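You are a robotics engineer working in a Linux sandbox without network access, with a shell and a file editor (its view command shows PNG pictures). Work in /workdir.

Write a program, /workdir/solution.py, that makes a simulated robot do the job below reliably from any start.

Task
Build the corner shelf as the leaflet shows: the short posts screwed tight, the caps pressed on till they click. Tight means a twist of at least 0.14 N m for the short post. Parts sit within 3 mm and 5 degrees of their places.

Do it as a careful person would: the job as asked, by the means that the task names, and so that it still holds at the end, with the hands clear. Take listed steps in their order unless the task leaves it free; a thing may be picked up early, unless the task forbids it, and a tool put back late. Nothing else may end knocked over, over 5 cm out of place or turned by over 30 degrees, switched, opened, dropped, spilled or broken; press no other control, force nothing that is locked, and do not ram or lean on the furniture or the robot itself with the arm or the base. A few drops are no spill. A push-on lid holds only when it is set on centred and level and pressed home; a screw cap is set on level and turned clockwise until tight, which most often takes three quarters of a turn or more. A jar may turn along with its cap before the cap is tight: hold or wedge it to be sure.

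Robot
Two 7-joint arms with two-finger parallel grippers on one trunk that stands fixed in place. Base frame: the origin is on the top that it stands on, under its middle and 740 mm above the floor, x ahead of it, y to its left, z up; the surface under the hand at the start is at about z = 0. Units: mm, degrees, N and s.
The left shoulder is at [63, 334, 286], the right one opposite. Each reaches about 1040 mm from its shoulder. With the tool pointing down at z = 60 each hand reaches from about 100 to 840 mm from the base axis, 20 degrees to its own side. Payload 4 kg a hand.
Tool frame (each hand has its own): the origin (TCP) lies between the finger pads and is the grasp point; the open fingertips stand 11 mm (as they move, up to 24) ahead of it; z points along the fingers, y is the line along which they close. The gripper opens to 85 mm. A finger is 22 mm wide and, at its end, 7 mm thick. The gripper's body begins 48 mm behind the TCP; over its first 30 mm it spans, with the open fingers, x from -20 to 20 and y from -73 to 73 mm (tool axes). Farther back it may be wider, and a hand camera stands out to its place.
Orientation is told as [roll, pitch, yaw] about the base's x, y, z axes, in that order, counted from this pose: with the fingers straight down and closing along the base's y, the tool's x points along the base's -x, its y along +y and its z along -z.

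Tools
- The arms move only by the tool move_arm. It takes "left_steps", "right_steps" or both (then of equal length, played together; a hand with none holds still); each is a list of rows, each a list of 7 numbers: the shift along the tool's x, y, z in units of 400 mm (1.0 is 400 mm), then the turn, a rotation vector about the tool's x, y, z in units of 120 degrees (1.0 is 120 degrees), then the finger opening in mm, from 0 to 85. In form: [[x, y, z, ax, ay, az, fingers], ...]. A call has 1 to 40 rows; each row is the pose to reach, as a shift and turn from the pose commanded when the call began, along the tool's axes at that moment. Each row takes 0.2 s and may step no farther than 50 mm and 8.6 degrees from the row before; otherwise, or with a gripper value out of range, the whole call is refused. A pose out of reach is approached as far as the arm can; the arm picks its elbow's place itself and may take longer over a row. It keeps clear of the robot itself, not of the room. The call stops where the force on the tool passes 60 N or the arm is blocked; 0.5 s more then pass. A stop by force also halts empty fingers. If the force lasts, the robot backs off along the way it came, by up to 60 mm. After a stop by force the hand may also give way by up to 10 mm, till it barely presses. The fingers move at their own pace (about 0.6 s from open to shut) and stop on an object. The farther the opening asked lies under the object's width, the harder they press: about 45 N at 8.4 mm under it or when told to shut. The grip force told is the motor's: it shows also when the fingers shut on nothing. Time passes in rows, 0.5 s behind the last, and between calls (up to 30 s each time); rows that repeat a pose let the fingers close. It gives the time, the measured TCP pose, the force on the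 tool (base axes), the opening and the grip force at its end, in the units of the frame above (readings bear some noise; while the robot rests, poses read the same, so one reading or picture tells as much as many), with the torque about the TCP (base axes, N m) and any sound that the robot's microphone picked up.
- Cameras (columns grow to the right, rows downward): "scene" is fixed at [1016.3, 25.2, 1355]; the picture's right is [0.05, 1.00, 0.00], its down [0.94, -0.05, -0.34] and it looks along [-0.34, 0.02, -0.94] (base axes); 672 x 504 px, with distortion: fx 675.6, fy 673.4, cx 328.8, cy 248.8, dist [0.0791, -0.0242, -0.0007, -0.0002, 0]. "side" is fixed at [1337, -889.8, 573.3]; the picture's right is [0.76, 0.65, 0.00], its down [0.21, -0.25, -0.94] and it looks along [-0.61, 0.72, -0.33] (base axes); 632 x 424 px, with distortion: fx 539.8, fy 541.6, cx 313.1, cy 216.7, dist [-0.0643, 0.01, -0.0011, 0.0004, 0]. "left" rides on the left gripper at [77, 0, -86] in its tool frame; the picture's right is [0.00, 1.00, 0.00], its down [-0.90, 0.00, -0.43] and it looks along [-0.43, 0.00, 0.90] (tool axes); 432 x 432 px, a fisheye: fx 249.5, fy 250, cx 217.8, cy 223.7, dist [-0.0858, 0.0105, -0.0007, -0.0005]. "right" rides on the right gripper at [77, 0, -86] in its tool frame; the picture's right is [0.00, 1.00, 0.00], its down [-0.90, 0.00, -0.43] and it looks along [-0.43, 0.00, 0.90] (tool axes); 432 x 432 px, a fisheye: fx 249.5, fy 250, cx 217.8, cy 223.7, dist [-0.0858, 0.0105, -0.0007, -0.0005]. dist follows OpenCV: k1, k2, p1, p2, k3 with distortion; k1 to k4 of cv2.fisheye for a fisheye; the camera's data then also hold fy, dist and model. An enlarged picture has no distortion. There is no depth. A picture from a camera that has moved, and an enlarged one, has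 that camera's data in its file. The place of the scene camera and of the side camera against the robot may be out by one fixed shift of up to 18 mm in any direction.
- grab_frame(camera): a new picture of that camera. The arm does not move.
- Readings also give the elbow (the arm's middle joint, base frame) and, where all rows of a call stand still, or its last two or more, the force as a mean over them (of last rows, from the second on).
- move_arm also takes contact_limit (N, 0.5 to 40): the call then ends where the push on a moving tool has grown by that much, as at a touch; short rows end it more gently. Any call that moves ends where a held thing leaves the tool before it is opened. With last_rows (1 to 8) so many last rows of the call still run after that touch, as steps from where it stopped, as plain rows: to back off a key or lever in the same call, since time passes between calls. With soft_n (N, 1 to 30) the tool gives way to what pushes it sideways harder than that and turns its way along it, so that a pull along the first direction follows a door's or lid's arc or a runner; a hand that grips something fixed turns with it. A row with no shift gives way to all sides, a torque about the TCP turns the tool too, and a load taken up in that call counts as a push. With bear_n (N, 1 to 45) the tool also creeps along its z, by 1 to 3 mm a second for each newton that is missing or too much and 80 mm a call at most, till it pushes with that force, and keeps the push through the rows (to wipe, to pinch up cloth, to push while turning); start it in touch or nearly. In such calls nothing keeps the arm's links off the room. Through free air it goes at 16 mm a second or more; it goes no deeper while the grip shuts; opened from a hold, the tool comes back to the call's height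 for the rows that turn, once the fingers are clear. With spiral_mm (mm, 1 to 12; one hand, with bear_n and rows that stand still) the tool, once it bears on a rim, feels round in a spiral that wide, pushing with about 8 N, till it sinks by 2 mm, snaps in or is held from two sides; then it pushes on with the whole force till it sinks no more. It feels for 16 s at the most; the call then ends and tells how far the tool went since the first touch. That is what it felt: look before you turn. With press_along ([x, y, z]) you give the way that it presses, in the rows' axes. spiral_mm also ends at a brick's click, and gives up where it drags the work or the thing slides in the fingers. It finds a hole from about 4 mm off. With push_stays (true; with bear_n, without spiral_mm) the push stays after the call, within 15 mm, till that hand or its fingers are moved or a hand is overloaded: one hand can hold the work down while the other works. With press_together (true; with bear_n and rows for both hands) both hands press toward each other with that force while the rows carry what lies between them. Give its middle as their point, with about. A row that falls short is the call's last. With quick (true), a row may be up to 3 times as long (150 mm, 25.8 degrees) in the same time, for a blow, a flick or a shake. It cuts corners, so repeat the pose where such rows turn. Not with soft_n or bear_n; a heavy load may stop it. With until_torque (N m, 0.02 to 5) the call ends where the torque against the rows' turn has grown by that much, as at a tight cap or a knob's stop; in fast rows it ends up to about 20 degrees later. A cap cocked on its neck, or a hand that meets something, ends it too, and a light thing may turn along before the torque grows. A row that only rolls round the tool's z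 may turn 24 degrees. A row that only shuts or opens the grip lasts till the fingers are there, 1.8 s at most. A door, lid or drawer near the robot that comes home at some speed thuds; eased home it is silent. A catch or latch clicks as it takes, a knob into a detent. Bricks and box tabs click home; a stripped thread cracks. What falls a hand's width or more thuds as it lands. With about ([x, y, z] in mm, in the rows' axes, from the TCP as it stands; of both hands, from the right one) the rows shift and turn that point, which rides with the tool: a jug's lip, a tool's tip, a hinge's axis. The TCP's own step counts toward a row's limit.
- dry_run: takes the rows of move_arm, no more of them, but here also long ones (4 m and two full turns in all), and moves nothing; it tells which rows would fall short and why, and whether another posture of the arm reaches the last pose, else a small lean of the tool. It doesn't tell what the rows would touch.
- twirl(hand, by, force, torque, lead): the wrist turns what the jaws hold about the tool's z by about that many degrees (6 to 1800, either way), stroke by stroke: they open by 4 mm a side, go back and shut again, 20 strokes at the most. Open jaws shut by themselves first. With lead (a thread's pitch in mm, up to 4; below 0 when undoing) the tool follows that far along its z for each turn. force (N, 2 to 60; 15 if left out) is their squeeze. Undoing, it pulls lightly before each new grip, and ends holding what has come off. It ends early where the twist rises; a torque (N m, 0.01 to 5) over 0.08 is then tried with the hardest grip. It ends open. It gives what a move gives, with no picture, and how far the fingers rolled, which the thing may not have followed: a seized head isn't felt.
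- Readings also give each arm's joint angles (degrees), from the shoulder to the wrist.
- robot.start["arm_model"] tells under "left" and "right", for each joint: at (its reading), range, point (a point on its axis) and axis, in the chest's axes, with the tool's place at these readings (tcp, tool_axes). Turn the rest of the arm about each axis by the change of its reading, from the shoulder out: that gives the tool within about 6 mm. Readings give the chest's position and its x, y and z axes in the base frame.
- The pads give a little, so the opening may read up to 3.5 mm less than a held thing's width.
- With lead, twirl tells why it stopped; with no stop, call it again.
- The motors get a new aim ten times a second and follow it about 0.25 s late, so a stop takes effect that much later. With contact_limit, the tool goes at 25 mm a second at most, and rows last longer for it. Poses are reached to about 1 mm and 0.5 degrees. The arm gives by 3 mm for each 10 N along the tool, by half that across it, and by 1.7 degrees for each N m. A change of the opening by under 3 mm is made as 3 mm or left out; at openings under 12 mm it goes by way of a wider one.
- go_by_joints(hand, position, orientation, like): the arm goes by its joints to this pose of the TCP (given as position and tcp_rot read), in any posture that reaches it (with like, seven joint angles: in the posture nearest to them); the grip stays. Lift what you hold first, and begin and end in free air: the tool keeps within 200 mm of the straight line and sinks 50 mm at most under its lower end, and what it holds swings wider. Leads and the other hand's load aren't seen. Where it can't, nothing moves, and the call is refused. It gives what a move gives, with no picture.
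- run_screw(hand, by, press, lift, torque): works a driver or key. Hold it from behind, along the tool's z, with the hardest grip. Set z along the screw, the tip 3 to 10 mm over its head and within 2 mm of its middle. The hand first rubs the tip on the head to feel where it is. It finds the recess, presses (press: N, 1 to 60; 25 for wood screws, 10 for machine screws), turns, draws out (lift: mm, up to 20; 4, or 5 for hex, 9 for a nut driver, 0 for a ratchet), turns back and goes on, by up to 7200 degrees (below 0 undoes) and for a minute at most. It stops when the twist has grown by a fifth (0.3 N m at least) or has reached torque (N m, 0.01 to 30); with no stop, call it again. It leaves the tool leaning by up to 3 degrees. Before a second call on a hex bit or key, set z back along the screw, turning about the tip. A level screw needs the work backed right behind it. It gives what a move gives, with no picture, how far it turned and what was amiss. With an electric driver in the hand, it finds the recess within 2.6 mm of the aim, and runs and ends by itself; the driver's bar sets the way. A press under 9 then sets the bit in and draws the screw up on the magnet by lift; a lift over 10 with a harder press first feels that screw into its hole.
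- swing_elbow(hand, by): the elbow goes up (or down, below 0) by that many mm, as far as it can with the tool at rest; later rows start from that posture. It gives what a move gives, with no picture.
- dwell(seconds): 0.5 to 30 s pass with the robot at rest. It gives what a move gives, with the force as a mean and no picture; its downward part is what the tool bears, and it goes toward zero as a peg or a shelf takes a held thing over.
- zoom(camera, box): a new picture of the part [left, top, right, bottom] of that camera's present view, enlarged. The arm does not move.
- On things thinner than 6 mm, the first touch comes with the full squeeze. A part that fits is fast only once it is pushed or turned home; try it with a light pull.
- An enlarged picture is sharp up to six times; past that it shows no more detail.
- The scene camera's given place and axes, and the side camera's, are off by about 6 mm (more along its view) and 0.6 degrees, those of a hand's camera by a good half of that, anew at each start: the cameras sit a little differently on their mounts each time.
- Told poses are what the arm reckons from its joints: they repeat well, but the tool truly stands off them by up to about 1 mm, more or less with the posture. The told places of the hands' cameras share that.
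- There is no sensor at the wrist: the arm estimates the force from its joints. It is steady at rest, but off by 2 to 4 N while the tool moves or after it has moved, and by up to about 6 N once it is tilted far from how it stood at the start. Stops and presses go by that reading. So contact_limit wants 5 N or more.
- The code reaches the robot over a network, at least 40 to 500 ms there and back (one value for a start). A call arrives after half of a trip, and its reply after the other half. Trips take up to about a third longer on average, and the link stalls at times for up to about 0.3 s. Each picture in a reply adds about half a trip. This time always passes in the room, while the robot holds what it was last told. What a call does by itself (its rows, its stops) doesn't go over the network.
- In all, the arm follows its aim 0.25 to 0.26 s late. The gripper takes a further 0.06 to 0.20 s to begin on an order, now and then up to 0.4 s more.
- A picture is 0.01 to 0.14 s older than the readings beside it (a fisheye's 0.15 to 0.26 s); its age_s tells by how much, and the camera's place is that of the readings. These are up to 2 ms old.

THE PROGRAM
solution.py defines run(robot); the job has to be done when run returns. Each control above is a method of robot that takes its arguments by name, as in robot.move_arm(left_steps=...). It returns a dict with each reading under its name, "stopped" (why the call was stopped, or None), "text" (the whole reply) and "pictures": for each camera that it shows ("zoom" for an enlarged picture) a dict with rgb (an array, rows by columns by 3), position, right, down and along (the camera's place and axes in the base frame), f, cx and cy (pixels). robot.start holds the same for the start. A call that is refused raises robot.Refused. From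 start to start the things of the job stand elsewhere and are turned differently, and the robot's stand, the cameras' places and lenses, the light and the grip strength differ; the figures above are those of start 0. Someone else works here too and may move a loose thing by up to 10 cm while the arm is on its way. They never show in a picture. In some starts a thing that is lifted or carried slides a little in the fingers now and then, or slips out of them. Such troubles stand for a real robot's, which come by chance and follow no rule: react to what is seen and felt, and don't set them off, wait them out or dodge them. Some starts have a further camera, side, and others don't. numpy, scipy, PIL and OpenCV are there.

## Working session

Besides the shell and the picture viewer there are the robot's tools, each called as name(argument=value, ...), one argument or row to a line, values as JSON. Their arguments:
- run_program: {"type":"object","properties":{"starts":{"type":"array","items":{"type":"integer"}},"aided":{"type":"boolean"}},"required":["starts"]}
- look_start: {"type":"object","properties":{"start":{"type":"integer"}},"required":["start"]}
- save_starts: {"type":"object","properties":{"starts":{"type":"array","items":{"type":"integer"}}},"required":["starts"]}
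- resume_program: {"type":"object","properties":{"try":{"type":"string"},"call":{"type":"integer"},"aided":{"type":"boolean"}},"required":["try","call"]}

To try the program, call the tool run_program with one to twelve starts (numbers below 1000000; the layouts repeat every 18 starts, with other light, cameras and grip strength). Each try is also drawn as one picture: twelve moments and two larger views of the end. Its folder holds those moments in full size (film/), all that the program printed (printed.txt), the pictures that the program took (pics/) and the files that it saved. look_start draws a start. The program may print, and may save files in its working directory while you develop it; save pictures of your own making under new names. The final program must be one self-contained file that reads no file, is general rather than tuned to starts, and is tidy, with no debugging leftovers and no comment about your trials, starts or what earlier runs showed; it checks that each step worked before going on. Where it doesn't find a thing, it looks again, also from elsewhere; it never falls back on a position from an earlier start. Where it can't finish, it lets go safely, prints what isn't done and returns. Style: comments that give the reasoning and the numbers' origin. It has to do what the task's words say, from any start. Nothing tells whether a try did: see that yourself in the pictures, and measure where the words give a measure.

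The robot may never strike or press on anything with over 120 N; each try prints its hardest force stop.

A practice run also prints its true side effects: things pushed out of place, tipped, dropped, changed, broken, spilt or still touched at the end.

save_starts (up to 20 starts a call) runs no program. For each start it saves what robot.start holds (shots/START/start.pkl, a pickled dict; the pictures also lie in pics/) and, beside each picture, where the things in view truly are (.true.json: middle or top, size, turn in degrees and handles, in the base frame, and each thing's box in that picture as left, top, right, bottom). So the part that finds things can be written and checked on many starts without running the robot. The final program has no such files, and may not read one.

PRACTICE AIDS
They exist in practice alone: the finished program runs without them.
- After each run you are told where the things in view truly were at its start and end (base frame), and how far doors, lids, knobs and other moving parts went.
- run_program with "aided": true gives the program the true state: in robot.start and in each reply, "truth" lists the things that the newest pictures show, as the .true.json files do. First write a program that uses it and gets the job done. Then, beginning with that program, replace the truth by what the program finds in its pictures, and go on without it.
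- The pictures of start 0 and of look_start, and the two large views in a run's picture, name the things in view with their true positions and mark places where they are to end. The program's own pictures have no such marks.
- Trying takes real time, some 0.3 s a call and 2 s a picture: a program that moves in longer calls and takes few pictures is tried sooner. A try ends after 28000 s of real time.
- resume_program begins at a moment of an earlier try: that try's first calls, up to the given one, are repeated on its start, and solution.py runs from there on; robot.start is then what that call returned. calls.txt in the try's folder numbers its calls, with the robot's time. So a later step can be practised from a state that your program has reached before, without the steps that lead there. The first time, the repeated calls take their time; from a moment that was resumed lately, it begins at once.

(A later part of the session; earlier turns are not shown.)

```bash
cd /workdir && cat dev/e_room.py dev/f_eyes.py
```

```text
# ---------------------------------------------------------------------------------------------
# The room, as far as it is known, and the choice of grips in it.
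# ---------------------------------------------------------------------------------------------

class Room:
    """The parts where they were last seen, and the furniture. That is laid out from the bottom tier's corner,
    as measured in pictures: jig, pins and rests are fixed to the kit board."""

    def __init__(self, base):
        self.base, self.parts = base, [base]
        self.jig, self.board = base.pose, base.pose.p[2] + BOARD_TOP
        base.built = True
        self.snags = []         # tool poses that have led to a mishap, so that the next go is made another way
        bars = [((12, -15, -8), (158, 0, 6)), ((-15, 12, -8), (0, 158, 6))]
        drawers = [((-500, -900, -23), (91, -383, 59)), ((-500, -900, -23), (130, -420, 170))]
        next_bench = [((-500, 520, -23), (200, 900, 170))]
        pins = [((231, y - 4, -8), (239, y + 4, 0)) for y in (-250, -185, -120, 25, 85, 145)]
        pins += [((x - 6, y - 6, z), (x + 6, y + 6, 10)) for x, y, z in LONG_PINS]
        rests = [((x, y, -8), (x + 11, y + 77, REST_TOP)) for x in (39, 108) for y in (-222, 287)]
        stop = Part(Block((170, -17, -8), (184, 17, 6)), base.pose @ Pose(R=turn(45 * Z)))
        self.leaflet = Part(Block((-150, -140, 0), (0, 310, 310)), base.pose @ Pose((-50, 0, -23), turn(-22 * Y)))
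        self.fixtures = [Part(Block(*block), base.pose) for block in bars + drawers + next_bench + pins + rests]
        self.fixtures += [stop, self.leaflet]

    @property
    def rests(self):
        """Where the holed tiers lie in the kit."""
        return [self.jig @ Pose((0, y, REST_TOP)) for y in (-255, 255)]

    def spare(self, point):
        """How far a point is inside the table's edges, ahead and to the right."""
        return (TABLE_EDGE - self.jig.inv()(point)[:2]) * (1, -1)

    def loose(self, kind):
        return [part for part in self.parts if part.kind is kind and not part.built]

    def printed(self, part):
        """The leaflet's pictures of the parts look much like the parts."""
        return self.leaflet.kind.distance(self.leaflet.pose.inv()([part.middle]))[0] < 30

    def height(self, points):
        """How far the nearest of the points is off the table and the board."""
        local = self.jig.inv()(points)
        local = local[local[:, 2] < local[:, 2].min() + 20]
        return min(local[:, 2].min() - TABLE_TOP, to_box(local, (*BOARD[0], -99), (*BOARD[1], BOARD_TOP)).min())

    def gap(self, points, skip=(), enough=25.0):
        """How far the nearest of the points is off all things, up to `enough`."""
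        low, high = points.min(axis=0), points.max(axis=0)
        for thing in self.parts + self.fixtures:
            middle, reach = thing.middle, thing.kind.size + max(enough, 0)
            if thing not in skip and norm(middle - np.clip(middle, low, high)) < reach:
                near = points[((points - middle) ** 2).sum(axis=1) < reach ** 2]
                if len(near):
                    enough = min(enough, thing.kind.distance(thing.pose.inv()(near)).min())
        return float(enough)

    def floor(self, point):
        """The place under a point at which a part would lie: on a tier, or else on the board."""
        tops = [tier.middle[2] for tier in self.parts if isinstance(tier.kind, Tier) and tier.middle[2] < point[2]
                and tier.kind.distance(tier.pose.inv()([(*point[:2], tier.middle[2] - 4)]))[0] < 0]
        return vec(*point[:2], max(tops, default=self.board))

    def floating(self, part):
        """How far a part is off what could bear it; below 0 if it sticks in that."""
        def below(thing):
            if isinstance(thing.kind, Block):
                return thing.pose(thing.kind.high)[2] < part.middle[2]
            solid = thing.built or isinstance(thing.kind, Tier)
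            return thing is not part and solid and thing.middle[2] < part.middle[2]

        points, others = part.pose(part.kind.skin), [thing for thing in self.parts + self.fixtures if not below(thing)]
        return min(self.height(points), self.gap(points, others, 60))

    def way_out(self, part, cloud=None):
        """The least level shift after which a part, or a cloud of points, can be lifted from under a tier's edge."""
        cloud = part.pose(part.kind.skin) if cloud is None else cloud
        least = min(self.gap(cloud, [part]), 2.5) - 1
        for length, way in [(0, 0), *itertools.product(range(10, 100, 10), range(0, 360, 30))]:
            path = [heading(way) * length + Z * up for up in range(5, 45, 6)]
            path += [heading(way) * along for along in range(length, 0, -8)]
            if all(self.gap(cloud + shift, [part], 5) > least for shift in path):
                return heading(way) * (length and length + 5)
        return None

    def rest(self, part, eye):
        """Pictures tell the depth least well, but a loose part rests on something, mostly flat."""
        for axis in (Z, -Z, part.pose.axis * (1, 1, 0) + 1e-9):
            if angle(part.pose.axis, axis) < 4:
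                part.pose = Pose(part.middle, swing(part.pose.axis, axis) @ part.pose.R) @ Pose(-part.kind.middle)
        ray = part.middle - eye
        part.pose = part.pose + ray * -np.clip(self.floating(part), -3, 3) / ray[2]

    def free_places(self, part, count=5):
        """Roomy spots on the board, apart from each other and well away from the table's edges."""
        spots = self.jig([(x, y, BOARD_TOP) for x in range(100, 270, 12) for y in range(-280, 330, 12)])
        room = np.array([min(self.gap(spot[None] + 5 * Z, [part], 60), *self.spare(spot) / 2) for spot in spots])
        room -= 0.02 * np.linalg.norm(spots - self.jig((180, 85, 0)), axis=1)
        for _ in range(count):
            best = spots[room.argmax()]
            room[np.linalg.norm(spots - best, axis=1) < 70] = -np.inf
            yield best


MOST_LEAN = 56.0       # beyond this the wrist comes down among the things on the board
SLANTS = [0] + [sign * slant for slant in (15, 30, 37, 45, 53, 60, 75, 90, 105, 120, 135) for sign in (1, -1)]
HOVER = 45.0           # the hand stops this far short of a grip, and looks once more


@functools.lru_cache(maxsize=None)
def holds(kind, slant):
    """Tool poses in a round part's frame, the jaws across it and `slant` degrees off its axis,
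    each with a cost that grows as less of the pads bears on it and as its weight gains leverage."""
    R, tip, straight = DOWN @ turn(Y * slant), fingertip(kind.width), kind.straight
    band = np.array([(x, 0, z) for x in (-2.5, 0, 2.5) for z in np.arange(0.5, straight)])
    found = []
    # Leaning that way, the camera looks down the part's axis: it cannot judge its tilt, and it hides the peg.
    blind = (15 <= slant <= 60) * (1.5 if kind is CAP else 4)
    for at in ([7.0] if kind is CAP else straight * vec(0.3, 0.5, 0.7, 0.87)):
        for depth in ((14.0,) if slant == 0 and kind is not CAP else (-1, 1, 3, 5, 7, 9)):
            for aside in ((0, -8, 8) if kind is CAP else (0,)):
                hold = Pose(Z * at - R @ vec(aside, 0, tip - depth), R)
                x, _, z = hold.inv()(band).T
                bearing_on = band[(abs(x) < 10.5) & (z < tip - 0.5) & (z > tip - 37)]
                length = len(bearing_on) / 3
                if length >= 4 and kind.distance(hold(gripper_skin(round(2 * kind.radius + 8)))).min() > 2:
                    lever = (bearing_on[:, 2].mean() - 0.55 * straight) * np.sin(np.radians(slant))
                    slight = max(1 - length / min(straight, 20), 0)
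                    # Tips that barely pass a post's axis may truly fall short of it, and would squeeze it out.
                    shallow = kind is not CAP and depth < 3
                    found.append((blind + shallow + 3 * slight ** 2 + (lever / 30) ** 2 + (aside / 14) ** 2, hold))
    return found


def spun(pose, hold):
    """The tool poses that a hold gives on a round part: any way round if the part stands,
    with the jaws level if it lies. Each comes with the cost of its lean."""
    if abs(pose.axis[2]) > 0.96:
        spins = range(0, 360, 15)
    else:
        spins = bearing(pose.R[2]) + vec(0, 180)
    tools = (pose @ Pose(R=turn(Z * spin)) @ hold for spin in spins)
    return [((angle(tool.axis, -Z) / 60) ** 2, tool) for tool in tools if angle(tool.axis, -Z) < MOST_LEAN]


def cheapest(options, judge):
    """Of (cost, option) pairs, the one that is cheapest once `judge` has added its part.
    `judge` gives (further cost, result) and is slow, so hopeless options are not judged."""
    best = np.inf, None
    for cost, option in sorted(options, key=lambda pair: pair[0]):
        if cost > best[0] - 0.1:
            break
        further, result = judge(option)
        if cost + further < best[0]:
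            best = cost + further, result
    return best


def strain(hand, *poses):
    """Cost of the arm's posture at these poses."""
    cost = 0.0
    for pose in poses:
        q = hand.posture(pose)
        if q is None:
            return np.inf
        # Nearness to a joint's end, a nearly straight wrist, one that is bent backwards, and an elbow swung out.
        costs = ramp(hand.chain.margin(q), 25, 0), ramp(q[5], 35, 0), max(abs(q[4]) - 90, 0) / 30, abs(q[2]) / 50
        cost = max(cost, sum(costs))
    return cost


def crossing(hand, part):
    """Cost of reaching over to the other arm's side."""
    return 0.5 * (hand.side * part.middle[1] < 0)


def crowding(room, hand, part, tool):
    """Cost of opening and shutting the jaws round a part at this tool pose, and how wide they may open.
    Poses are reached to about 1 mm, so that is the least room that the hand is given."""
    width = part.kind.width
    if norm(hand.wrist(tool)) > REACH or room.height(tool(gripper_skin(round(width)))) < 1.3:
        return np.inf, None
    best = np.inf, None
    for extra, cost in ((14, 0), (9, 0.3), (5, 1.0)):
        skin = gripper_skin(round(width + extra))
        points = np.vstack([(tool + tool.axis * -back)(skin) for back in (0, 15, 30)])
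        gap = room.gap(points, [part], 10)
        if gap > 1 and room.height(points) > 1.3:
            best = min(best, (cost + 3 * (1 - gap / 10) ** 2, (tool, width + extra)), key=lambda pair: pair[0])
        if best[0] < 0.3:
            break
    if best[1] is None:
        return best
    snags = sum(norm(tool.p - snag.p) < 12 and norm(rotvec(tool.R.T @ snag.R)) < 20 for snag in room.snags)
    return best[0] + 6 * snags + strain(hand, tool, tool + tool.axis * -HOVER), best[1]


class Transfer:
    """How a part gets from where it is to a goal."""

    def __init__(self, hand, part, hold, pick, place):
        self.hand, self.part, self.hold = hand, part, hold
        (self.pick, self.pick_opening), (self.place, self.place_opening) = pick, place
        self.goal = self.place @ hold.inv()

    def undone(self):
        """The transfer that puts the part back."""
        return Transfer(self.hand, self.part, self.hold, *[(self.pick, self.pick_opening)] * 2)

    def aimed(self, goal):
        """The tool pose that puts the part at a goal, for how it really sits in the hand."""
        carried = self.hand.carried
        if isinstance(self.part.kind, Tier):
            return goal @ carried.inv()
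        R = swing(self.place.R @ carried.axis, goal.axis) @ self.place.R
        return Pose(goal.p - R @ carried.p, R)


def gripping(room, hands, part, pose, slants):
    """Cost of the best grip at one of these slants, if the part lay in this pose."""
    options = [(cost + lean, (hand, tool)) for slant in slants for cost, hold in holds(part.kind, slant)
               for lean, tool in spun(pose, hold) for hand in hands]
    return cheapest(options, lambda option: crowding(room, option[0], part, option[1]))[0]


STRADDLE = 13.0        # at this opening the fingertips ride on a lying post's back without touching its neighbour


def plan_drag(room, hands, part):
    """How to slide a hemmed-in part to where it can be gripped: (hand, tool pose on its back, shift)."""
    kind, skin = part.kind, part.pose(part.kind.skin)
    spots = [part.middle] if kind is CAP else part.pose([Z * kind.body * share for share in (0.6, 0.35, 0.85)])
    sides = bearing(part.pose.axis) + np.arange(0, 360, 180 if 45 < part.tilt < 135 else 45)
    lift = Z * (fingertip(STRADDLE) + (kind.middle[2] if abs(part.pose.axis[2]) > 0.7 else kind.radius - 2))
    tools = [(hand, Pose(spot + lift, down(side))) for spot in spots for side in sides
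             for hand in sorted(hands, key=lambda hand: -hand.side * spot[1])]
    least = min(room.gap(skin, [part]), 1) - 2

    def judge(shift):
        path = np.linspace(0, shift, 8)
        if any(room.gap(skin + step, [part], 5) < least or room.height(skin + step) < -2.5 for step in path):
            return np.inf, None
        for hand, tool in tools:
            swept = np.vstack([tool(gripper_skin(STRADDLE)) + step for step in path])
            clear = room.gap(swept, [part], 5) > 1 and room.height(swept) > 1.3
            if clear and strain(hand, tool, tool + shift) < np.inf:
                return gripping(room, [hand], part, part.pose + shift, (0, 90, -90)), (hand, tool, shift)
        return np.inf, None

    options = []
    for way, length in itertools.product(range(0, 360, 15), (15, 30, 50, 70)):
        shift = heading(bearing(part.pose.axis) + way) * length
        spare = room.spare(part.middle + shift).min()
        if spare > 12:
            options.append((length / 30 + 20 / spare, shift))
    return cheapest(options, judge)[1]


def plan_transfer(room, hands, part, goals):
    """The cheapest transfer of a round part to one of the goals (poses with costs), and its cost."""
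    def judge(option):
        hand, hold, picks = option
        pick_cost, pick = cheapest(picks, lambda tool: crowding(room, hand, part, tool))
        if pick is None:
            return np.inf, None
        places = [(cost + lean + 0.3 * (norm(hand.wrist(tool)) > 640), tool)
                  for cost, goal in goals for lean, tool in spun(goal, hold)]
        place_cost, place = cheapest(places, lambda tool: crowding(room, hand, part, tool))
        return pick_cost + place_cost - leans[id(hold)], place and Transfer(hand, part, hold, pick, place)

    options, leans = [], {}
    for slant in SLANTS if goals else ():
        for cost, hold in holds(part.kind, slant):
            picks, places = spun(part.pose, hold), spun(goals[0][1], hold)
            if not (picks and places):
                break
            leans[id(hold)] = min(lean for lean, _ in picks) + min(lean for lean, _ in places)
            options += [(cost + leans[id(hold)] + crossing(hand, part), (hand, hold, picks)) for hand in hands]
    return cheapest(options, judge)


def plan_tier(room, hands, tier, goal):
    """A tier is held by a lip, level with its centre of mass (72 mm from the corner) so that it does not swing."""
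    def judge(option):
        hand, hold = option
        (pick_cost, pick), (place_cost, place) = (crowding(room, hand, tier, pose @ hold) for pose in (tier.pose, goal))
        return pick_cost + place_cost, pick and place and Transfer(hand, tier, hold, pick, place)

    options, height = [], PLATE + 2.5 + fingertip(LIP_THICK)
    for along, (way, lip), back in itertools.product((72, 62, 85, 100), ((0, X), (90, Y)), (0, 180)):
        hold = Pose(lip * along + (X + Y - lip) * LIP_THICK / 2 + Z * height, down(way + back))
        options += [(abs(along - 72) / 15 + back / 180 + crossing(hand, tier), (hand, hold)) for hand in hands]
    return cheapest(options, judge)


# ---------------------------------------------------------------------------------------------
# Getting about and looking.
# ---------------------------------------------------------------------------------------------

HIGHEST = 75.0      # no loose part's middle is higher over its floor: that of an upright long post is at 57 mm
FAINTEST = 0.28     # the share of its outline that a part in the arm's shadow still shows


class Mishap(Exception):
    """A step went wrong in a way that a fresh look and another go may mend."""


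class OutOfSight(Mishap):
    """The hand cannot get its camera over a place."""


def free_way(room, hand, goal, long_way):
    """Rows that go up, across and down, no higher than needed: what may slip should not fall far.
    A held part leaves the table's edge before it is turned, for there a slip would be beyond mending.
    An empty hand keeps above the tallest part, in case one stands where none is known."""
    cloud, least, inward = gripper_skin(round(hand.width)), LONG.height + 15, 0 * Z
    if hand.held:
        cloud, least = np.vstack([cloud, hand.carried(hand.held.kind.skin)]), 18
        now, then = (room.spare((pose @ hand.carried)(hand.held.kind.middle)) for pose in (hand.aim, goal))
        inward = room.jig.R[:, :2] @ (np.maximum(np.minimum(then, 110) - now, 0) * (-1, 1))

    def free(pose):
        return room is None or room.height(pose(cloud)) >= least and room.gap(pose(cloud), [hand.held]) >= 18

    for height in np.arange(min(hand.aim.p[2], goal.p[2]), 460, 20):
        start, end = (hand.drawn_in(pose + Z * max(height - pose.p[2], 0)) for pose in (hand.aim, goal))
        if free(start) and free(end):
            way = line(start, start + inward, 30) * bool(inward.any()) + glide(start + inward, end, long_way)
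            way = [hand.drawn_in(pose) for pose in way]
            if all(map(free, way)):
                return line(hand.aim, start) + way + line(end, goal)
    return None


def change_posture(hand, goal):
    """Goes by the joints to a place high above the goal, with the tool upright so that it does not swing low."""
    start, end = (hand.drawn_in(Pose((*pose.p[:2], 400), swing(pose.axis, -Z) @ pose.R)) for pose in (hand.aim, goal))
    hand.move(hand.drawn_in(hand.aim + Z * max(330 - hand.aim.p[2], 0)), start)
    try:
        hand.jump(end)
    except hand.robot.Refused:
        hand.jump(hand.home)
        hand.jump(end)


def travel(room, hand, goal):
    """Takes the hand to a pose, round all that is known to be in the way."""
    for attempt in range(3):
        ways = [way for way in (free_way(room, hand, goal, long_way) for long_way in (False, True)) if way]
        # The robot would sooner contort its arm than let the last joint run out, so the easy way round comes first.
        ways.sort(key=lambda way: not hand.chain.follows(way, hand.joints))
        way = next(filter(hand.reaches, ways), None)
        if way is None and attempt == 0:
            change_posture(hand, goal)
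        elif ways and hand.play(way or ways[0]):
            return
        elif hand.reply["stopped"]:
            raise Mishap(f"the {hand.name} hand was stopped on its way: {hand.reply['stopped']}")
    raise Mishap(f"the {hand.name} hand did not get to its goal")


def snap(hand, *frames):
    """An enlarged picture of each set of points, once the arm has come to rest."""
    hand.rest()
    boxes = [hand.camera.box(hand.pose, points) for points in frames]
    pictures = [hand.robot.zoom(camera=hand.name, box=box)["pictures"]["zoom"] for box in boxes]
    # A picture's axes are told with more digits than the tool's.
    return [View(picture, hand.camera, Pose(hand.pose.p, camera_pose(picture).R @ hand.camera.told.R.T), hand.width)
            for picture in pictures]


def camera_at(hand, place, side, lean=0.0):
    """The tool pose that puts the hand's camera at a place."""
    R = down(side, lean)
    return Pose(place - R @ hand.camera.mount.p, R)


def dome(centre, radius):
    return lathe([(0, radius), (0.6 * radius, 0.7 * radius)]) + centre


def look(room, hand, centre, radius, skip, frames):
    """Pictures from two places above, 30 degrees apart. The fingers leave a window of 28 degrees to
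    either side of the tool's direction, which sets the distance; from 245 mm they clear a standing long post."""
    def judge(option):
        side, eyes = option
        tools = [camera_at(hand, eye, side) for eye in eyes]
        if any(norm(hand.wrist(tool)) > REACH or room.gap(tool(gripper_skin(85))) < 20 for tool in tools):
            return np.inf, None
        blocked = sum(room.gap(np.linspace(centre + Z * 12, eye, 40), skip, 8) < 8 for eye in eyes)
        return blocked + strain(hand, *tools), tools

    options, now = [], bearing(hand.aim.R[:, 0])
    for side, further, aside in itertools.product(range(0, 360, 45), (0, 50, 120, 200), range(-1, 8)):
        distance = max(245, 2.2 * radius) + further
        middle = centre + Z * distance + (aside >= 0) * heading(45 * aside) * 0.25 * distance
        if (middle - centre) @ heading(side) > radius - 0.5 * distance:
            eyes = [middle + heading(side + way) * 0.27 * distance for way in (90, -90)]
            eyes.sort(key=lambda eye: norm(eye - hand.aim.p))
            options.append((further / 100 + 0.4 * (aside >= 0) + abs(wrap(side - now)) / 400, (side, eyes)))
    tools = cheapest(options, judge)[1]
    if tools is None:
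        raise OutOfSight(f"the {hand.name} hand cannot look there")
    views = []
    for tool in tools:
        travel(room, hand, tool)
        views += snap(hand, *frames)
    return views


def readings(room, kind, views, centre, half, known):
    """Ways to read close-ups as a round part of this kind that rests near `centre`: (merit, part).
    The poses of the parts that were known there are tried as well."""
    def tried(pose):
        pose = fit(kind, pose, views, (3, 3, 3, 6, 6, 6), (3, 2, 1.5))
        part = Part(kind, fit(kind, pose, views, reaches=(1.5, 1, 1)))
        return support(kind, part.pose, views) * np.exp(-(room.floating(part) / 10) ** 2), part

    def plausible(part):
        # A cap's outline is so short that other things' edges can make up half of it.
        whole = kind is not CAP or any(enclosed(part, view) for view in views)
        return whole and part.middle[2] - room.floor(part.middle)[2] < HIGHEST and not room.printed(part)

    def leaning(pose, shift, lean):
        return placed(kind, pose(kind.middle) + shift, turn(np.cross(Z, pose.axis) * lean) @ pose.axis)

    starts = [part.pose for part in known if part.kind is kind]
    for view in views:
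        for score, seen in spot(view, kind, centre, half, 1.5, 4 + int(half / 15)):
            # One picture leaves the depth open: the part may be down on the table, or lean from the board's edge.
            ray = seen(kind.middle) - view.pose.p
            leans = [(-8, -14), (-8, 14)] if kind is not CAP and abs(seen.axis[2]) < 0.5 else [(-8, 0)]
            for drop, lean in [(0, 0), (-15, 0)] + leans:
                pose = leaning(seen, ray * drop / ray[2], lean)
                if score > 0.3 and abs(room.floating(Part(kind, pose))) < 6:
                    starts.append(pose)
    found = [tried(pose) for pose in starts]
    # A hard shadow along one side can draw a fit off, and one end may lie on something: poor fits are begun again.
    if found and max(merit for merit, _ in found) < 0.55:
        for pose in starts[:1] + starts[len(starts) // 2:][:1]:
            found += [tried(pose + heading(way) * 3) for way in range(0, 360, 60)]
            found += [tried(leaning(pose, Z * 8, lean)) for lean in (-14, 14)]
    # A post's body suits either way round, so the spigot has to decide.
    if kind is not CAP:
        flip = Pose(Z * kind.body, turn(X * 180))
        found += [tried(part.pose @ flip) for merit, part in found if merit > 0.4 and part.tilt > 45]
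    return [(merit, part) for merit, part in found if merit > FAINTEST and plausible(part)]


def tier_reading(room, views, centre, heights):
    """The best way to read two wide pictures as a loose tier near `centre`, however it leans: (merit, part).
    Glare can wash out enough of its edges to leave the lean in doubt, so lying level on its rests is favoured."""
    reaches, found = (16, 12, 8, 6, 4, 3, 2, 1.5, 1, 1), [(0.0, None)]
    for view, height in itertools.product(views, heights):
        for _, start in spot(view, HOLED, vec(*centre[:2], height), 70, 3, 2):
            free = fit(HOLED, start, views, (30, 30, 30, 20, 20, 10), reaches)
            level = levelled(free, room.jig.p[2] + REST_TOP)
            level = fit(HOLED, level, views, (30, 30, 0.05, 0.05, 0.05, 10), reaches[2:])
            for pose, trust in ((free, 0), (level, 0.12)):
                part = Part(HOLED, pose)
                if all(norm(pose.p - other.pose.p) > 12 for other in room.parts if isinstance(other.kind, Tier)):
                    found.append((support(HOLED, pose, views) + trust * (abs(room.floating(part)) < 3), part))
    return max(found, key=lambda entry: entry[0])
```

```bash
cd /workdir && cat dev/h_build.py
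```

```text
# ---------------------------------------------------------------------------------------------
# The leaflet's steps.
# ---------------------------------------------------------------------------------------------

def apart(a, b):
    """How far two poses of a tier differ at its seats."""
    return float(np.linalg.norm(a(SEATS) - b(SEATS), axis=1).max())


def askew(place, views, upright):
    """The post that leans on top of a place's peg, if the pictures show that more clearly than an upright one."""
    leans = [heading(way) * lean for lean, step in ((12, 60), (26, 30)) for way in range(0, 360, step)]
    poses = [fit(place.kind, place.pose @ Pose(Z * 7, turn(lean)), views, (4, 4, 4, 15, 15, 1)) for lean in leans]
    merit, pose = max(((support(place.kind, pose, views), pose) for pose in poses), key=lambda entry: entry[0])
    return Part(place.kind, pose) if merit > max(upright + 0.15, 0.42) and angle(pose.axis, Z) > 7 else None


class Place:
    """Where a part belongs: on a seat of a tier, or (a tier) over three posts."""

    def __init__(self, kind, on, seat=None):
        self.kind, self.on, self.seat = kind, on, seat
        self.part, self.fast = None, False

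    @property
    def done(self):
        return self.part and (self.fast or self.kind not in (SHORT, CAP))

    @property
    def pose(self):
        if self.seat is not None:
            return self.on.part.pose @ Pose(self.seat)
        # The tier goes where its holes best match the tips of the posts.
        tips = np.array([post.part.pose(Z * post.kind.height) for post in self.on])
        have, want = ((points - points.mean(axis=0)) @ (1, 1j, 0) for points in (SEATS, tips))
        R = turn(Z * np.angle(np.vdot(have, want), deg=True))
        shoulder = self.on[0].pose.p[2] + self.on[0].kind.body + 0.5
        return Pose((*(tips.mean(axis=0) - R @ SEATS.mean(axis=0))[:2], shoulder), R)

    def fill(self, part):
        self.part, part.built = part, True


class Job(Bench):
    """The shelf's places in the leaflet's order, and how each is filled."""

    def __init__(self, robot):
        super().__init__(robot)
        tier = Place(BOTTOM, None)
        self.places = [tier]
        for kind in (SHORT, LONG, CAP):
            self.places += [Place(kind, tier, seat) for seat in SEATS]
            if kind is not CAP:
                tier = Place(HOLED, self.places[-3:])
                self.places.append(tier)

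    @property
    def to_do(self):
        return [place for place in self.places if not place.done]

    def strike(self, place):
        if place.part:
            self.room.parts.remove(place.part)
        place.part, place.fast = None, False

    def review(self, hand):
        """Measures the top tier and what stands on it, and strikes from the record what is not in its place."""
        room = self.room
        top = [place for place in self.places if isinstance(place.kind, Tier) and place.part][-1]
        above = [place for place in self.places if place.on is top]
        tier, height = top.part, PLATE + above[0].kind.height
        posts = [part for part in room.parts
                 if part.built and part.kind in PEGS and part.middle[2] > tier.pose.p[2] - 60]
        # If the tier looks amiss, the other hand's camera is asked as well.
        for hand in sorted(self.hands, key=lambda other: other is not hand):
            views = look(room, self.use(hand), tier.middle + Z * height / 3, 125, room.parts,
                         [tier.pose(lathe([(0, 40), (height, 18)], seat)) for seat in SEATS])
            bare = [view.without(posts) for view in views]
            pose = fit_tier(tier.kind, tier.pose, bare, (3, 3, 2, 1, 1, 2), 4)
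            level = levelled(pose, tier.pose.p[2])
            if support(tier.kind, pose, bare) > 0.4 and apart(pose, level) < 3:
                break
        else:
            for place in [top] + above if top.kind is HOLED else []:
                self.strike(place)
            raise Mishap(f"the {top.kind.name} does not lie as it should")
        tier.pose = level
        for k, place in enumerate(above):
            pose = fit(place.kind, place.pose, views[k::3], (1, 1, 4, 2, 2, 1), (6, 4, 3, 2, 1.5, 1, 1))
            high, merit = pose.p[2] - place.pose.p[2], support(place.kind, pose, views[k::3])
            cocked = None if place.fast or place.kind is CAP else askew(place, views[k::3], merit)
            if merit < 0.2 or high > PROUD[place.kind] + 3 or cocked:
                self.strike(place)
                if cocked and not any(overlap(cocked, part) for part in room.loose(place.kind)):
                    room.parts.append(cocked)
                continue
            if not place.part:
                place.fill(Part(place.kind, pose))
                room.parts.append(place.part)
            place.part.pose, place.fast = pose, place.fast and high < 3

    def set_on(self, place):
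        """Sets a round part on its peg, and lets it go there."""
        kind = place.kind
        plan = self.fetch(kind, place.pose + Z * PROUD[kind])
        hand, peg = plan.hand, Part(PEGS[kind], place.pose)
        # From this height the camera sees the peg past the part, in the arm's posture for setting it on.
        travel(self.room, hand, plan.place + Z * (peg.kind.height + 36))
        views = snap(hand, *frames(peg))
        self.look_in_hand(hand)
        views = [view.without([Part(kind, hand.pose @ hand.carried)]) for view in views]
        seen = fit(peg.kind, peg.pose, views, (2, 2, 0.05, 0.1, 0.1, 0.1), (4, 3, 2, 1.5, 1, 1))
        seat = Pose((seen if support(peg.kind, seen, views) > 0.4 else peg.pose).p)
        tool = plan.aimed(seat)
        high = self.sound_out(hand, place, tool)
        hand.settle(tool + Z * (high + peg.kind.height + 4))
        hand.sounds = ""
        hand.feel(Z * -(peg.kind.height + 7 + max(high, 0)))

        def stuck(allowance):
            above = hand.pose.p[2] - tool.p[2] - allowance
            return "snap" not in hand.sounds and above > (PROUD[kind] + peg.kind.straight) / 2

        # Feeling round does no harm to a part that is on, so no more than the cameras' usual error excuses it.
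        for width in (4, 7):
            if stuck(min(high, 1.5)):
                hand.bear(8, spiral_mm=width)
        # A part that has slid in the fingers only seems stuck. A short post is therefore never lifted again:
        # its thread takes hold at once and would bring the tier along.
        if stuck(high) and kind is not SHORT:
            raise Mishap(f"a {kind.name} does not go onto its {peg.kind.name}")
        self.let_go(hand)
        place.fill(plan.part)
        place.part.pose = seat + Z * PROUD[kind]
        place.fast = kind is CAP and "snap" in hand.sounds

    def sound_out(self, hand, place, tool):
        """Touches the tier beside the peg with the held part, and tells how much higher than reckoned the tool then is.
        On and in the peg differ by as little as 4 mm, which pictures alone cannot tell."""
        inward, clear = bearing(place.on.part.middle - place.pose.p), PEGS[place.kind].height + 8
        gripper = tool(gripper_skin(round(hand.width)))
        gaps = {way: self.room.gap(gripper + heading(inward + way) * 25, [hand.held], 12) for way in range(-40, 41, 20)}
        way = max(sorted(gaps, key=abs), key=gaps.get)
        if gaps[way] < 4:
            return 0.0      # the hand would touch another post first
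        aside = heading(inward + way) * 25
        hand.move(tool + aside + Z * (clear + 12), step=15)
        if not hand.feel(Z * -(clear + 12 + 15)):
            raise Mishap(f"a {place.kind.name} does not meet the tier")
        high = hand.pose.p[2] - tool.p[2]
        hand.withdraw(Z * clear)
        return high

    def from_above(self, part, hold):
        """The hand and the tool pose for working along the axis of a part that stands in its place."""
        options = []
        for hand, (_, tool) in itertools.product(self.hands, spun(Pose(part.pose.p), hold)):
            roll = abs(wrap(bearing(tool.R[:, 0]) - bearing(hand.aim.R[:, 0])))
            options.append((0.5 * (hand is not self.busy) + roll / 400, (hand, tool)))
        found = cheapest(options, lambda option: (crowding(self.room, option[0], part, option[1])[0], option))[1]
        if found is None:
            raise Mishap(f"there is no room to get at a {part.kind.name}")
        return found

    def tighten(self, place):
        """Four turns bring a post home. The twist asked is well over the 0.14 N m, as it is only estimated;
        the pads slip at about 0.4 N m, which the thread bears."""
        hand, tool = self.from_above(place.part, holds(SHORT, 0)[-1][1])
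        self.approach(hand, place.part, tool, SHORT.width + 14)
        # A rise may be no more than the tier catching in its jig, so it has to come twice in a row.
        place.fast = any(hand.twirl(1800, 0.2) and hand.twirl(45, 0.22) for _ in range(5))
        hand.grip(SHORT.width + 16)
        hand.withdraw(Z * 65)

    def press_home(self, place):
        """Presses on a cap's flat top with the shut fingers, no harder than it takes to click."""
        hand, tool = self.from_above(place.part, Pose(Z * (CAP.height + fingertip(0)), DOWN))
        self.use(hand).grip(0)
        travel(self.room, hand, tool + Z * 25)
        hand.settle(tool + Z * 6)
        hand.sounds = ""
        if hand.feel(Z * -17):
            for force in (12, 20, 28, 36, 45):
                if "snap" not in hand.sounds:
                    hand.bear(force)
            # If even the hardest press is silent, the cap has clicked before; the review tells if it is down.
            place.fast = True
        hand.withdraw(Z * 45)

    def square_up(self):
        """Screwing moves the bottom tier within the play of its jig. This slides it back to the middle if it is off
        by more than the cameras' error of a good millimetre, and tells whether it did."""
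        room, base = self.room, self.room.base
        plan = apart(base.pose, room.jig) > 1.3 and plan_tier(room, self.hands, base, room.jig)[1]
        if not plan:
            return False
        self.approach(plan.hand, base, plan.pick, plan.pick_opening)
        plan.hand.grip(0)
        plan.hand.settle(levelled(room.jig, 0) @ levelled(base.pose, 0).inv() @ plan.hand.pose)
        plan.hand.grip(plan.pick_opening)
        plan.hand.withdraw(Z * HOVER)
        base.pose = room.jig
        return True

    def lay_tier(self, place):
        room = self.room
        if not room.loose(HOLED):
            raise Mishap("no holed tier is to be seen")
        tier = min(room.loose(HOLED), key=lambda tier: plan_tier(room, self.hands, tier, place.pose)[0])
        self.review(self.nearest(tier.middle))
        for _ in range(2):
            if self.to_do[0] is place and place.on[0].kind is SHORT and self.square_up():
                self.review(self.nearest(tier.middle))
        if self.to_do[0] is not place:
            raise Mishap("a post is not in its place")
        plan = self.take_tier(tier, place.pose)
        hand, clear = plan.hand, place.on[0].kind.height - place.on[0].kind.body
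        for _ in range(3):
            travel(room, hand, plan.aimed(place.pose) + Z * (clear + 25))
            self.look_in_hand(hand)
            hand.settle(plan.aimed(place.pose) + Z * (clear + 5))
            hand.feel(Z * -(clear + 9))
            # A tier that catches on a spigot tips in the fingers, with too little force to be felt.
            # Once it is less than its own thickness too high, all three are through their holes.
            self.look_in_hand(hand)
            if apart(hand.pose @ hand.carried, place.pose) < PLATE - 1:
                break
            hand.withdraw(Z * (clear + 25))
        else:
            raise Mishap("a holed tier does not go over the spigots")
        self.let_go(hand)
        place.fill(plan.part)
        place.part.pose = place.pose

    def work_on(self, place):
        if place.kind is HOLED:
            self.lay_tier(place)
        elif not place.part:
            self.set_on(place)
        if not place.done:
            (self.tighten if place.kind is SHORT else self.press_home)(place)
        self.review(self.busy)
        if not place.done:
            raise Mishap(f"a {place.kind.name} is not home")

    def free_hands(self):
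        """Puts back what is still held, and takes both hands out of the work."""
        for hand in sorted(self.hands, key=lambda hand: hand is not self.busy):
            hand.rest()
            if hand.held and hand.width > hand.held.kind.width / 2:
                self.room.snags.append(hand.plan.place)
                hand.withdraw(Z * 30)
                self.set_down(hand.plan.undone())
            hand.plan = None
            if hand.pose.p[2] < 380:
                hand.grip(max(hand.width, 8) + 4 * (hand.reading("grasp_force") > 5))
                hand.withdraw(hand.pose.axis * -HOVER)
                hand.move(hand.drawn_in(Pose((*hand.aim.p[:2], 380), hand.aim.R)))
            self.park(hand)

    def take_stock(self, forget):
        """Looks at everything anew. With `forget`, no loose part is taken to be where it was last seen."""
        if self.room is None:
            self.set_up()
            self.places[0].fill(self.room.base)
            self.survey_tiers()
        else:
            self.survey_tiers()
            self.clear_shelf()
            self.review(self.busy)
        if forget:
            self.room.parts = [part for part in self.room.parts if part.built or part.kind is HOLED]
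        if self.to_do:
            self.survey(self.to_do[0].kind)

    def clear_shelf(self):
        """A tier that has come down on the shelf is in its place, or else goes back onto its rests."""
        room, place = self.room, next((place for place in self.to_do if place.kind is HOLED), None)
        for tier in room.loose(HOLED):
            if room.base.kind.distance(room.base.pose.inv()(tier.pose(HOLED.skin)) * (1, 1, 0)).min() > 2:
                continue
            if place is self.to_do[0] and apart(tier.pose, place.pose) < 4:
                place.fill(tier)
                tier.pose = place.pose
                continue
            free = max(room.rests, key=lambda rest: room.gap(rest(HOLED.skin), [tier] + room.fixtures, 60))
            self.set_down(self.take_tier(tier, free))


def run(robot):
    job, setbacks = Job(robot), []
    # Each mishap leads to a fresh look at everything. Six at the same stage of the work end the attempt.
    while job.to_do and setbacks.count(len(job.to_do)) < 6:
        try:
            if setbacks:
                job.free_hands()
            job.take_stock(forget=setbacks.count(len(job.to_do)) == 3)
            while job.to_do:
                job.work_on(job.to_do[0])
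        except Exception as error:      # a refused call or a fit that breaks down must not leave a part in mid-air
            trouble = error
            setbacks.append(len(job.to_do))
    with contextlib.suppress(Mishap, robot.Refused):
        job.free_hands()
    if job.to_do:
        print(f"Not done: {', '.join(place.kind.name for place in job.to_do)}. Last trouble: {trouble}")
```

```bash
cd /workdir && cat dev/z_debug.py dev/offs.py lg.sh
```

```text
# ---- DEV ONLY ----
import time as _time, pickle as _pickle, traceback as _tb, os as _os
np.set_printoptions(precision=1,suppress=True,linewidth=200)
_LOG=open('log.txt','w'); _T0=_time.time(); _B=[None]; _N=[0]
def log(*a):
    t=max(h.reply['time_s'] for h in _B[0].hands) if _B[0] else 0
    print('%5.0f/%4.0f'%(t,_time.time()-_T0),*a,file=_LOG,flush=True)
def _d(x):
    if isinstance(x,Part): return '%s%s t%.0f b%.0f'%(x.kind.name[0].upper(),x.middle,x.tilt,bearing(x.pose.axis if isinstance(x.kind,Round) else x.pose.R[:,0]))
    if isinstance(x,Hand): return x.name
    if isinstance(x,Pose): return 'P%s lean%.0f cam%.0f'%(x.p,angle(x.axis,-Z),bearing(x.R[:,0]))
    if isinstance(x,Transfer): return '%s %s -> %s open %.0f/%.0f'%(x.hand.name,_d(x.pick),_d(x.place),x.pick_opening,x.place_opening)
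    if isinstance(x,(list,tuple)): return '['+', '.join(map(_d,x))+']'
    if isinstance(x,Place): return x.kind.name
    if isinstance(x,(Round,Tier)): return x.name
    if isinstance(x,float): return '%.2f'%x
    return str(x)
def _draw(v,items):
    im=v.image[...,2::-1].clip(0,255).astype(np.uint8).copy(); im[v.image[...,3]<0.5,2]//=2
    for kind,pose in items:
        rel=v.pose.inv()@pose
        try:
            for P,N,t in kind.edges(rel.inv().p,lambda q:v.pixels(rel(q))):
                if len(P):
                    for u in v.pixels(rel(P)): cv2.circle(im,tuple(int(a) for a in np.clip(u*16,-1e6,1e6)),9,(0,0,255),-1,cv2.LINE_AA,4)
        except Exception: pass
    return im
_VIEWS=[]
def _dump(tag,items):
    if not _VIEWS: return
    _os.makedirs('dbg',exist_ok=True); _N[0]+=1
    cv2.imwrite('dbg/%03d_%s.jpg'%(_N[0],tag),np.hstack([cv2.resize(_draw(v,items),(int(432*v.image.shape[1]/v.image.shape[0]),432)) for v in _VIEWS[-6:]]))
    _pickle.dump(([(np.dstack([v.raw,(v.image[...,3]*255).astype(np.uint8)]),v.f,v.centre,v.carrier.p,v.carrier.R,v.camera.told.p,v.camera.told.R,v.camera.error,v.camera.mat) for v in _VIEWS],[(k.name,p.p,p.R) for k,p in items]),open('dbg/%03d_%s.pkl'%(_N[0],tag),'wb'))
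    _VIEWS.clear(); return _N[0]
_vi=View.__init__
def _vi2(self,picture,*a): _vi(self,picture,*a); self.raw=picture['rgb']; _VIEWS.append(self)
View.__init__=_vi2
def _trace(cls,name,dump=False,extra=None):
    f=getattr(cls,name)
    def g(self,*a,**k):
        if cls.__name__!='Hand': _B[0]=_B[0] or self
        t=_time.time(); r='RAISED'
        try:
            r=f(self,*a,**k); return r
        finally:
            n=''
            if dump and self.room:
                held={id(h.held):h for h in self.hands}
                n=_dump(name,[(p.kind,_VIEWS[-1].carrier@held[id(p)].carried if id(p) in held and name=='look_in_hand' else p.pose) for p in self.room.parts]) if _VIEWS else ''
            log(name,_d(a),'=>',_d(r),extra(self,*a) if extra and not isinstance(r,str) else '','#%s'%n if n else '','(%.0fs)'%(_time.time()-t))
    setattr(cls,name,g)
_pl=Hand.play
def _play(self,poses,**o):
    r=_pl(self,poses,**o)
    if (not r and o.get('contact_limit')!=5) or 'bear_n' in o or _txt(self.reply).strip(): log('   play',self.name,{k:v for k,v in o.items() if k!='press_along'},len(poses),'goal',poses[-1].p,'at',self.pose.p,'F',self.reading('contact_force'),'w',self.width,'T',self.reading('ft_torque')*10,'stop:',(self.reply['stopped'] or '')[:90],'|',_txt(self.reply))
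    return r
Hand.play=_play
_trace(Hand,'jump',extra=lambda h,*a:h.joints)
_trace(Bench,'calibrate',extra=lambda s,h,r:(h.camera.error,_sups(2)))
_trace(Bench,'set_up',True)
_trace(Bench,'survey',True,lambda s,w:_d([p for p in s.room.parts if not p.built]))
_trace(Job,'review',True,lambda s,h:_sups(5)); _trace(Job,'square_up',True); _trace(Job,'clear_shelf'); _trace(Bench,'inspect_tier',True); _trace(Bench,'survey_tiers',True,lambda s:_d(s.room.loose(HOLED))); _trace(Job,'set_on',True); _trace(Bench,'approach',True,lambda s,h,p,*a:_sups(2)[:4]+' '+_true(p.middle,p.kind.name))
_trace(Bench,'inspect',True); _trace(Bench,'take',True,lambda s,p:(p.hand.width,p.hand.joints)); _trace(Bench,'choose'); _trace(Bench,'set_down',True,lambda s,p:_d(p.part))
_TRUTH=[]
def _true(p,name=None):
    c=[t for t in _TRUTH if 'centre' in t and (name is None or name.split()[-1] in t['name']) and 'tier' not in t['name'] or name and 'holed' in name and 'holed' in t['name']]
    if not c: return ''
    t=min(c,key=lambda t:norm((np.array(t['centre'])-p)*(1,1,1 if name else 0.1)))
    return 'TRUE-%s %s t%s y%s'%(t['name'][0],np.array(t['centre'])-p,t.get('tilt'),t.get('yaw'))
_SUP=[]; _su=support
def support(kind,pose,views):
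    r=_su(kind,pose,views); _SUP.append((kind,pose,r)); del _SUP[:-60]; return r
def _sups(n): return ' '.join('%s%.2f%s'%(k.name[0],m,p.p if m>0.2 else '') for k,p,m in _SUP[-n:])
_lih=Bench.look_in_hand
def _lih2(s,h):
    _SUP.clear(); s._prior=h.carried; return _lih(s,h)
Bench.look_in_hand=_lih2
def _inhand(s,h):
    k=h.held.kind; mid=k.middle if k in PEGS else vec(85,85,12.5); prior=h.pose@s._prior; now=h.pose@h.carried; m=[x[2] for x in _SUP[:9]]
    return 'st %.2f %.2f wide %.2f %s | t%.0f->%.0f shift %s | %s'%(m[0],m[1],max(m[2:]),'FAR' if len(_SUP)>9 else 'SLID' if max(m[2:])>max(m[0]+0.22,m[1]+0.17) else '',angle(prior.axis,Z),angle(now.axis,Z),now(mid)-prior(mid),_true(now(mid),k.name))
_trace(Job,'sound_out',extra=lambda s,*a:'peg '+_sups(1)+_true(_SUP[-1][1].p)); _trace(Bench,'drag',True); _trace(Bench,'make_room')
_trace(Bench,'let_go',extra=lambda s,h:'')
_fe=Hand.feel
def _feel(s,shift,**k):
    z=s.aim.p[2]; r=_fe(s,shift,**k); log('   feel',shift[2].round(1),'went %.1f'%(s.pose.p[2]-z),r); return r
Hand.feel=_feel
_re=Hand.reaches
def _reaches(s,poses):
    r=_re(s,poses)
    if not r: log('   NOREACH',s.name,len(poses),_d(poses[-1]),s.joints,_DRY[0][:160])
    return r
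Hand.reaches=_reaches; _DRY=['']
_trace(Bench,'look_in_hand',True,_inhand)
def _txt(r): return ' '.join(l for l in r['text'].split('\n') if not l.startswith(('left_','right_','chest','time_s','stopped','left joints','right joints')))[:400]
class _Count:
    def __init__(s,robot,n=0): s._r,s.n=robot,n
    def __getattr__(s,k):
        f=getattr(s._r,k)
        if k in('start','Refused'): return f
        def g(**a):
            s.n+=1; r=f(**a)
            if r.get('truth') and k=='zoom': _TRUTH[:]=r['truth']
            if k=='dry_run': _DRY[0]=r['text']
            if k=='twirl': log('   twirl',a,'->',r[a['hand']+'_position'],r[a['hand']+'_ft_torque'],'stop:',r['stopped'],'|',_txt(r))
            snd=[(kk,v) for kk,v in r.items() if 'sound' in kk or 'heard' in kk]
            if snd: log('   SOUND',k,snd)
            return r
        return g
_KINDS={k:v for k,v in globals().items() if isinstance(v,(Round,Tier))}
_CLS={k:v for k,v in globals().items() if isinstance(v,type)}
def _save(b,tag):
    class P(_pickle.Pickler):
        def persistent_id(s,o):
            if o is b.robot: return 'robot'
            if isinstance(o,(Round,Tier)): return next(k for k,v in _KINDS.items() if v is o)
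            if isinstance(o,type) and _CLS.get(o.__name__) is o: return 'C'+'#'+o.__name__
    for h in b.hands: h.reply={k:v for k,v in h.reply.items() if k!='pictures'}
    with open('state_%s.pkl'%tag,'wb') as f: P(f).dump((b,b.robot.n))
    log('STATE',tag,'call',b.robot.n)
def _load(robot,path):
    robot=_Count(robot)
    class U(_pickle.Unpickler):
        def persistent_load(s,k): return robot if k=='robot' else _CLS[k[2:]] if k.startswith('C#') else _KINDS[k]
    b,robot.n=U(open(path,'rb')).load(); _B[0]=b
    for h in b.hands: h.home=Pose((450,450*h.side,390),down(0))
    r=Room(Part(BOTTOM,b.room.jig)); b.room.fixtures,b.room.leaflet=r.fixtures,r.leaflet; b.room.snags=getattr(b.room,'snags',[])
    return b

_LAST=[None]
import sys as _sys
RESUME=None
STOPN=999
SYNC=False
_run=run; _wo=Job.work_on
STOP=99
class _Stop(BaseException): pass
def _wo2(self,place):
    if self.places.index(place)>=STOP: raise _Stop()
    _save(self,'c%d'%self.robot.n); log('=== WORK',self.places.index(place),place.kind.name); _wo(self,place)
Job.work_on=_wo2
_fh=Job.free_hands
def _fh2(self):
    e=_sys._getframe(1).f_locals.get('trouble')
    if e is not None and e is not _LAST[0]:
        _LAST[0]=e; log('TROUBLE',repr(e)[:200],''.join(_tb.format_exception(e))[-900:] if not isinstance(e,Mishap) else '')
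    if self.room: _save(self,'f%d'%self.robot.n)
    if STOP<99 and e is not None and self.to_do and self.places.index(self.to_do[0])>=STOP-1 and 'no longer' not in str(e) and _N[0]>STOPN: raise _Stop()
    _fh(self)
Job.free_hands=_fh2
def run(robot):
    try: _run2(robot)
    except _Stop: log('STOPPED')
def _run2(robot):
    global Job
    if RESUME:
        b=_load(robot,RESUME); J=Job; Job=lambda r:b
        if SYNC:
            for h in b.hands: h.reply=robot.start; h.aim=h.pose; h.opening=min(h.width,85.0)
        _ts=J.take_stock; first=[1]; _T=None
        def ts(self,forget):
            if first:
                first.clear()
                if 'state_f' in RESUME or SYNC: raise Mishap('resumed')
            else: _ts(self,forget)
        J.take_stock=ts
        _run(b.robot)
    else: _run(_Count(robot))
    log('END')
# offline: load a saved state with the present code
import sys,os,subprocess
os.chdir('/tmp')
src=''.join(open('/workdir/dev/'+f).read() for f in 'b_motion.py c_shapes.py d_vision.py d2_spot.py e_room.py f_eyes.py g_job.py h_build.py z_debug.py'.split())
open('/tmp/_all.py','w').write(src)
exec(compile(src,'/tmp/_all.py','exec'))
_LOG=sys.stdout
import pickle,glob
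KN={k.name:k for k in (BOTTOM,HOLED,SHORT,LONG,CAP)}
def dbg(path):
    V,items=pickle.load(open(glob.glob('/workdir/runs/'+path+'*.pkl')[0],'rb')); out=[]
    for im,f,c,p,R,tp,tR,e,m in V:
        cam=Camera.__new__(Camera); cam.told,cam.error,cam.mat=Pose(tp,tR),e,m
        v=View.__new__(View); v.camera,v.f,v.centre,v.carrier=cam,f,c,Pose(p,R); v.raw=im[...,:3]; v.mat=m
        v.image=np.dstack([cv2.GaussianBlur(im[...,:3].astype(np.float32),(0,0),1.0),(im[...,3]>127).astype(np.float32)]); out.append(v)
    return out,[Part(KN[n],Pose(p,R)) for n,p,R in items]
#!/bin/bash
# lg.sh RUN [width]: compact log
grep -v " choose " /workdir/runs/$1/log.txt | sed -E "s/ \| stops so far: [0-9]+//" | grep -v "stop: *$" | sed 's/stopped in row [0-9]* ([a-z]* hand): //; s/the force on the tool changed by as much as was asked; the.*/touch/; s/^ *\([0-9]*\)\/ *[0-9]* /\1 /; s/  */ /g; s/\[ /[/g' | cut -c1-${2:-200}
```

```bash
cd /workdir && ./lg.sh 042_start510 260 | awk '/STATE c192/{f=1} f{print; n++} n>32{exit}'; ls runs | tail -20
```

```text
397 STATE c192 call 192
397 === WORK 2 short post
410 inspect [[645.6 -427.7 14.8], 25] => [S[645.4 -427.6 26.3] t90 b178] #16 (10s)
426 approach [right, S[645.9 -428.2 26.3] t90 b178, P[645.1 -427.6 43.2] lean37 cam-2, 37.20] => None s0.8 TRUE-s [0.1 0.2 0.7] t90 y88.0 #17 (13s)
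429 take [right P[646.2 -427.6 43.7] lean37 cam-2 -> P[506.5 -110.8 85.1] lean53 cam-89 open 37/37] => None (23.2, array([-23.8, 40.8, -15.5, 113.3, -15. , -9.6, 29. ])) (17s)
440 play right {} 50 goal [506.5 -110.8 132.1] at [516.8 -143.6 130.4] F [-3.5 0. -2.6] w 23.2 T [1.9 -4.1 -3.6] stop: the arm was blocked (upper arm on something outside); the | right hand out of reach, approached as far as the arm can: row 11 (row 11: joint 
440 set_on [short post] => RAISED (46s)
440 TROUBLE Mishap('the right hand was stopped on its way: the arm was blocked (upper arm on something outside); the commanded pose is now the measured one') 
440 STATE f214 call 214
443 NOREACH right 26 P[646.2 -427.6 73.7] lean37 cam-2 [-35.3 106.8 -127.2 105.5 82.2 85.5 173.4] right hand would fall short: row 3, 4, 5, 6, 7, 8, 9, 10, 11, 12, 13, 14, 15, 16, 17, 18, 19, 20, 21, 22, 23, 24, 25, 26 (row 3: joint 7 at its end (1 is at the
449 play right {} 41 goal [646.2 -427.6 73.7] at [609.3 -344.7 98.5] F [-2.5 -0.1 -0.3] w 0.0 T [-1. -3.3 -0.7] stop: the held thing left the tool; the commanded pose is now th
449 set_down [right P[646.2 -427.6 43.7] lean37 cam-2 -> P[646.2 -427.6 43.7] lean37 cam-2 open 37/37] => RAISED (9s)
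449 TROUBLE Mishap('the right hand was stopped on its way: the held thing left the tool; the commanded pose is now the measured one') 
449 STATE f219 call 219
449 SOUND dwell [('heard', 'thud, thud')]
461 survey_tiers [] => None [H[437.1 206.7 50.6] t0 b-0, H[436.5 -304. 49.4] t0 b0] #18 (5s)
461 clear_shelf [] => None (0s)
472 review [right] => None s0.02 s0.01 s0.02 s0.01 s0.04 #19 (13s)
492 inspect [[645.9 -428.2 14.8], 45.00] => [] #20 (11s)
501 inspect [[686.7 -102.9 14.8], 45.00] => [C[684.6 -105.7 9.4] t0 b158] #21 (9s)
511 inspect [[437. -49. 31.8], 75] => [] #22 (11s)
526 inspect [[437.1 206.7 50.6], 75] => [] #23 (14s)
541 inspect [[436.5 -304. 49.4], 75] => [] #24 (14s)
554 inspect [[336.6 -40.9 14.8], 45] => [] #25 (13s)
564 inspect [[348.7 -248.9 14.8], 45] => [] #26 (10s)
573 inspect [[336.6 -12.9 14.8], 45] => [] #27 (10s)
583 inspect [[479.7 -84.9 15.1], 66] => [] #28 (11s)
592 inspect [[354.7 -84.9 14.9], 66] => [] #29 (15s)
609 inspect [[479.6 40.1 15.3], 66] => [] #30 (16s)
620 inspect [[354.6 40.1 15.1], 66] => [] #31 (14s)
636 inspect [[479.7 -209.9 14.8], 66] => [] #32 (16s)
645 inspect [[604.7 -84.9 15.2], 66] => [] #33 (11s)
660 inspect [[604.6 40.1 15.5], 66] => [] #34 (14s)
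034_start402
035_start402
036_start403
037_start404
038_start404
039_start403
040_start402
041_start403
042_start500
042_start501
042_start502
042_start503
042_start504
042_start505
042_start506
042_start507
042_start508
042_start509
042_start510
042_start511
```

```bash
cd /workdir && cat /tmp/t.py; cat /tmp/ed.py
```

```text
exec(open('/workdir/dev/offs.py').read())
b=_load(None,'/workdir/runs/042_start501/state_c759.pkl'); room=b.room
part=room.loose(CAP)[0]; part.pose=part.pose+(vec(697,55.3,9.6)-part.middle)
for spot in list(room.free_places(part,10)):
    out=[]
    for way in range(0,360,45):
        pose=placed(CAP,spot+Z*CAP.radius,heading(way))
        g=gripping(room,b.hands,part,pose,(-45,)); g2=gripping(room,b.hands,part,pose,(135,-135))
        out.append('%d:%.1f/%.1f'%(way,g,g2))
    print(spot,' '.join(out))
def sub(f,a,b):
    s=open(f).read(); assert s.count(a)==1,(f,a,s.count(a)); open(f,'w').write(s.replace(a,b))
def between(f,a,b,new):
    s=open(f).read(); i=s.index(a); j=s.index(b,i) if b else len(s); open(f,'w').write(s[:i]+new+s[j:])
```

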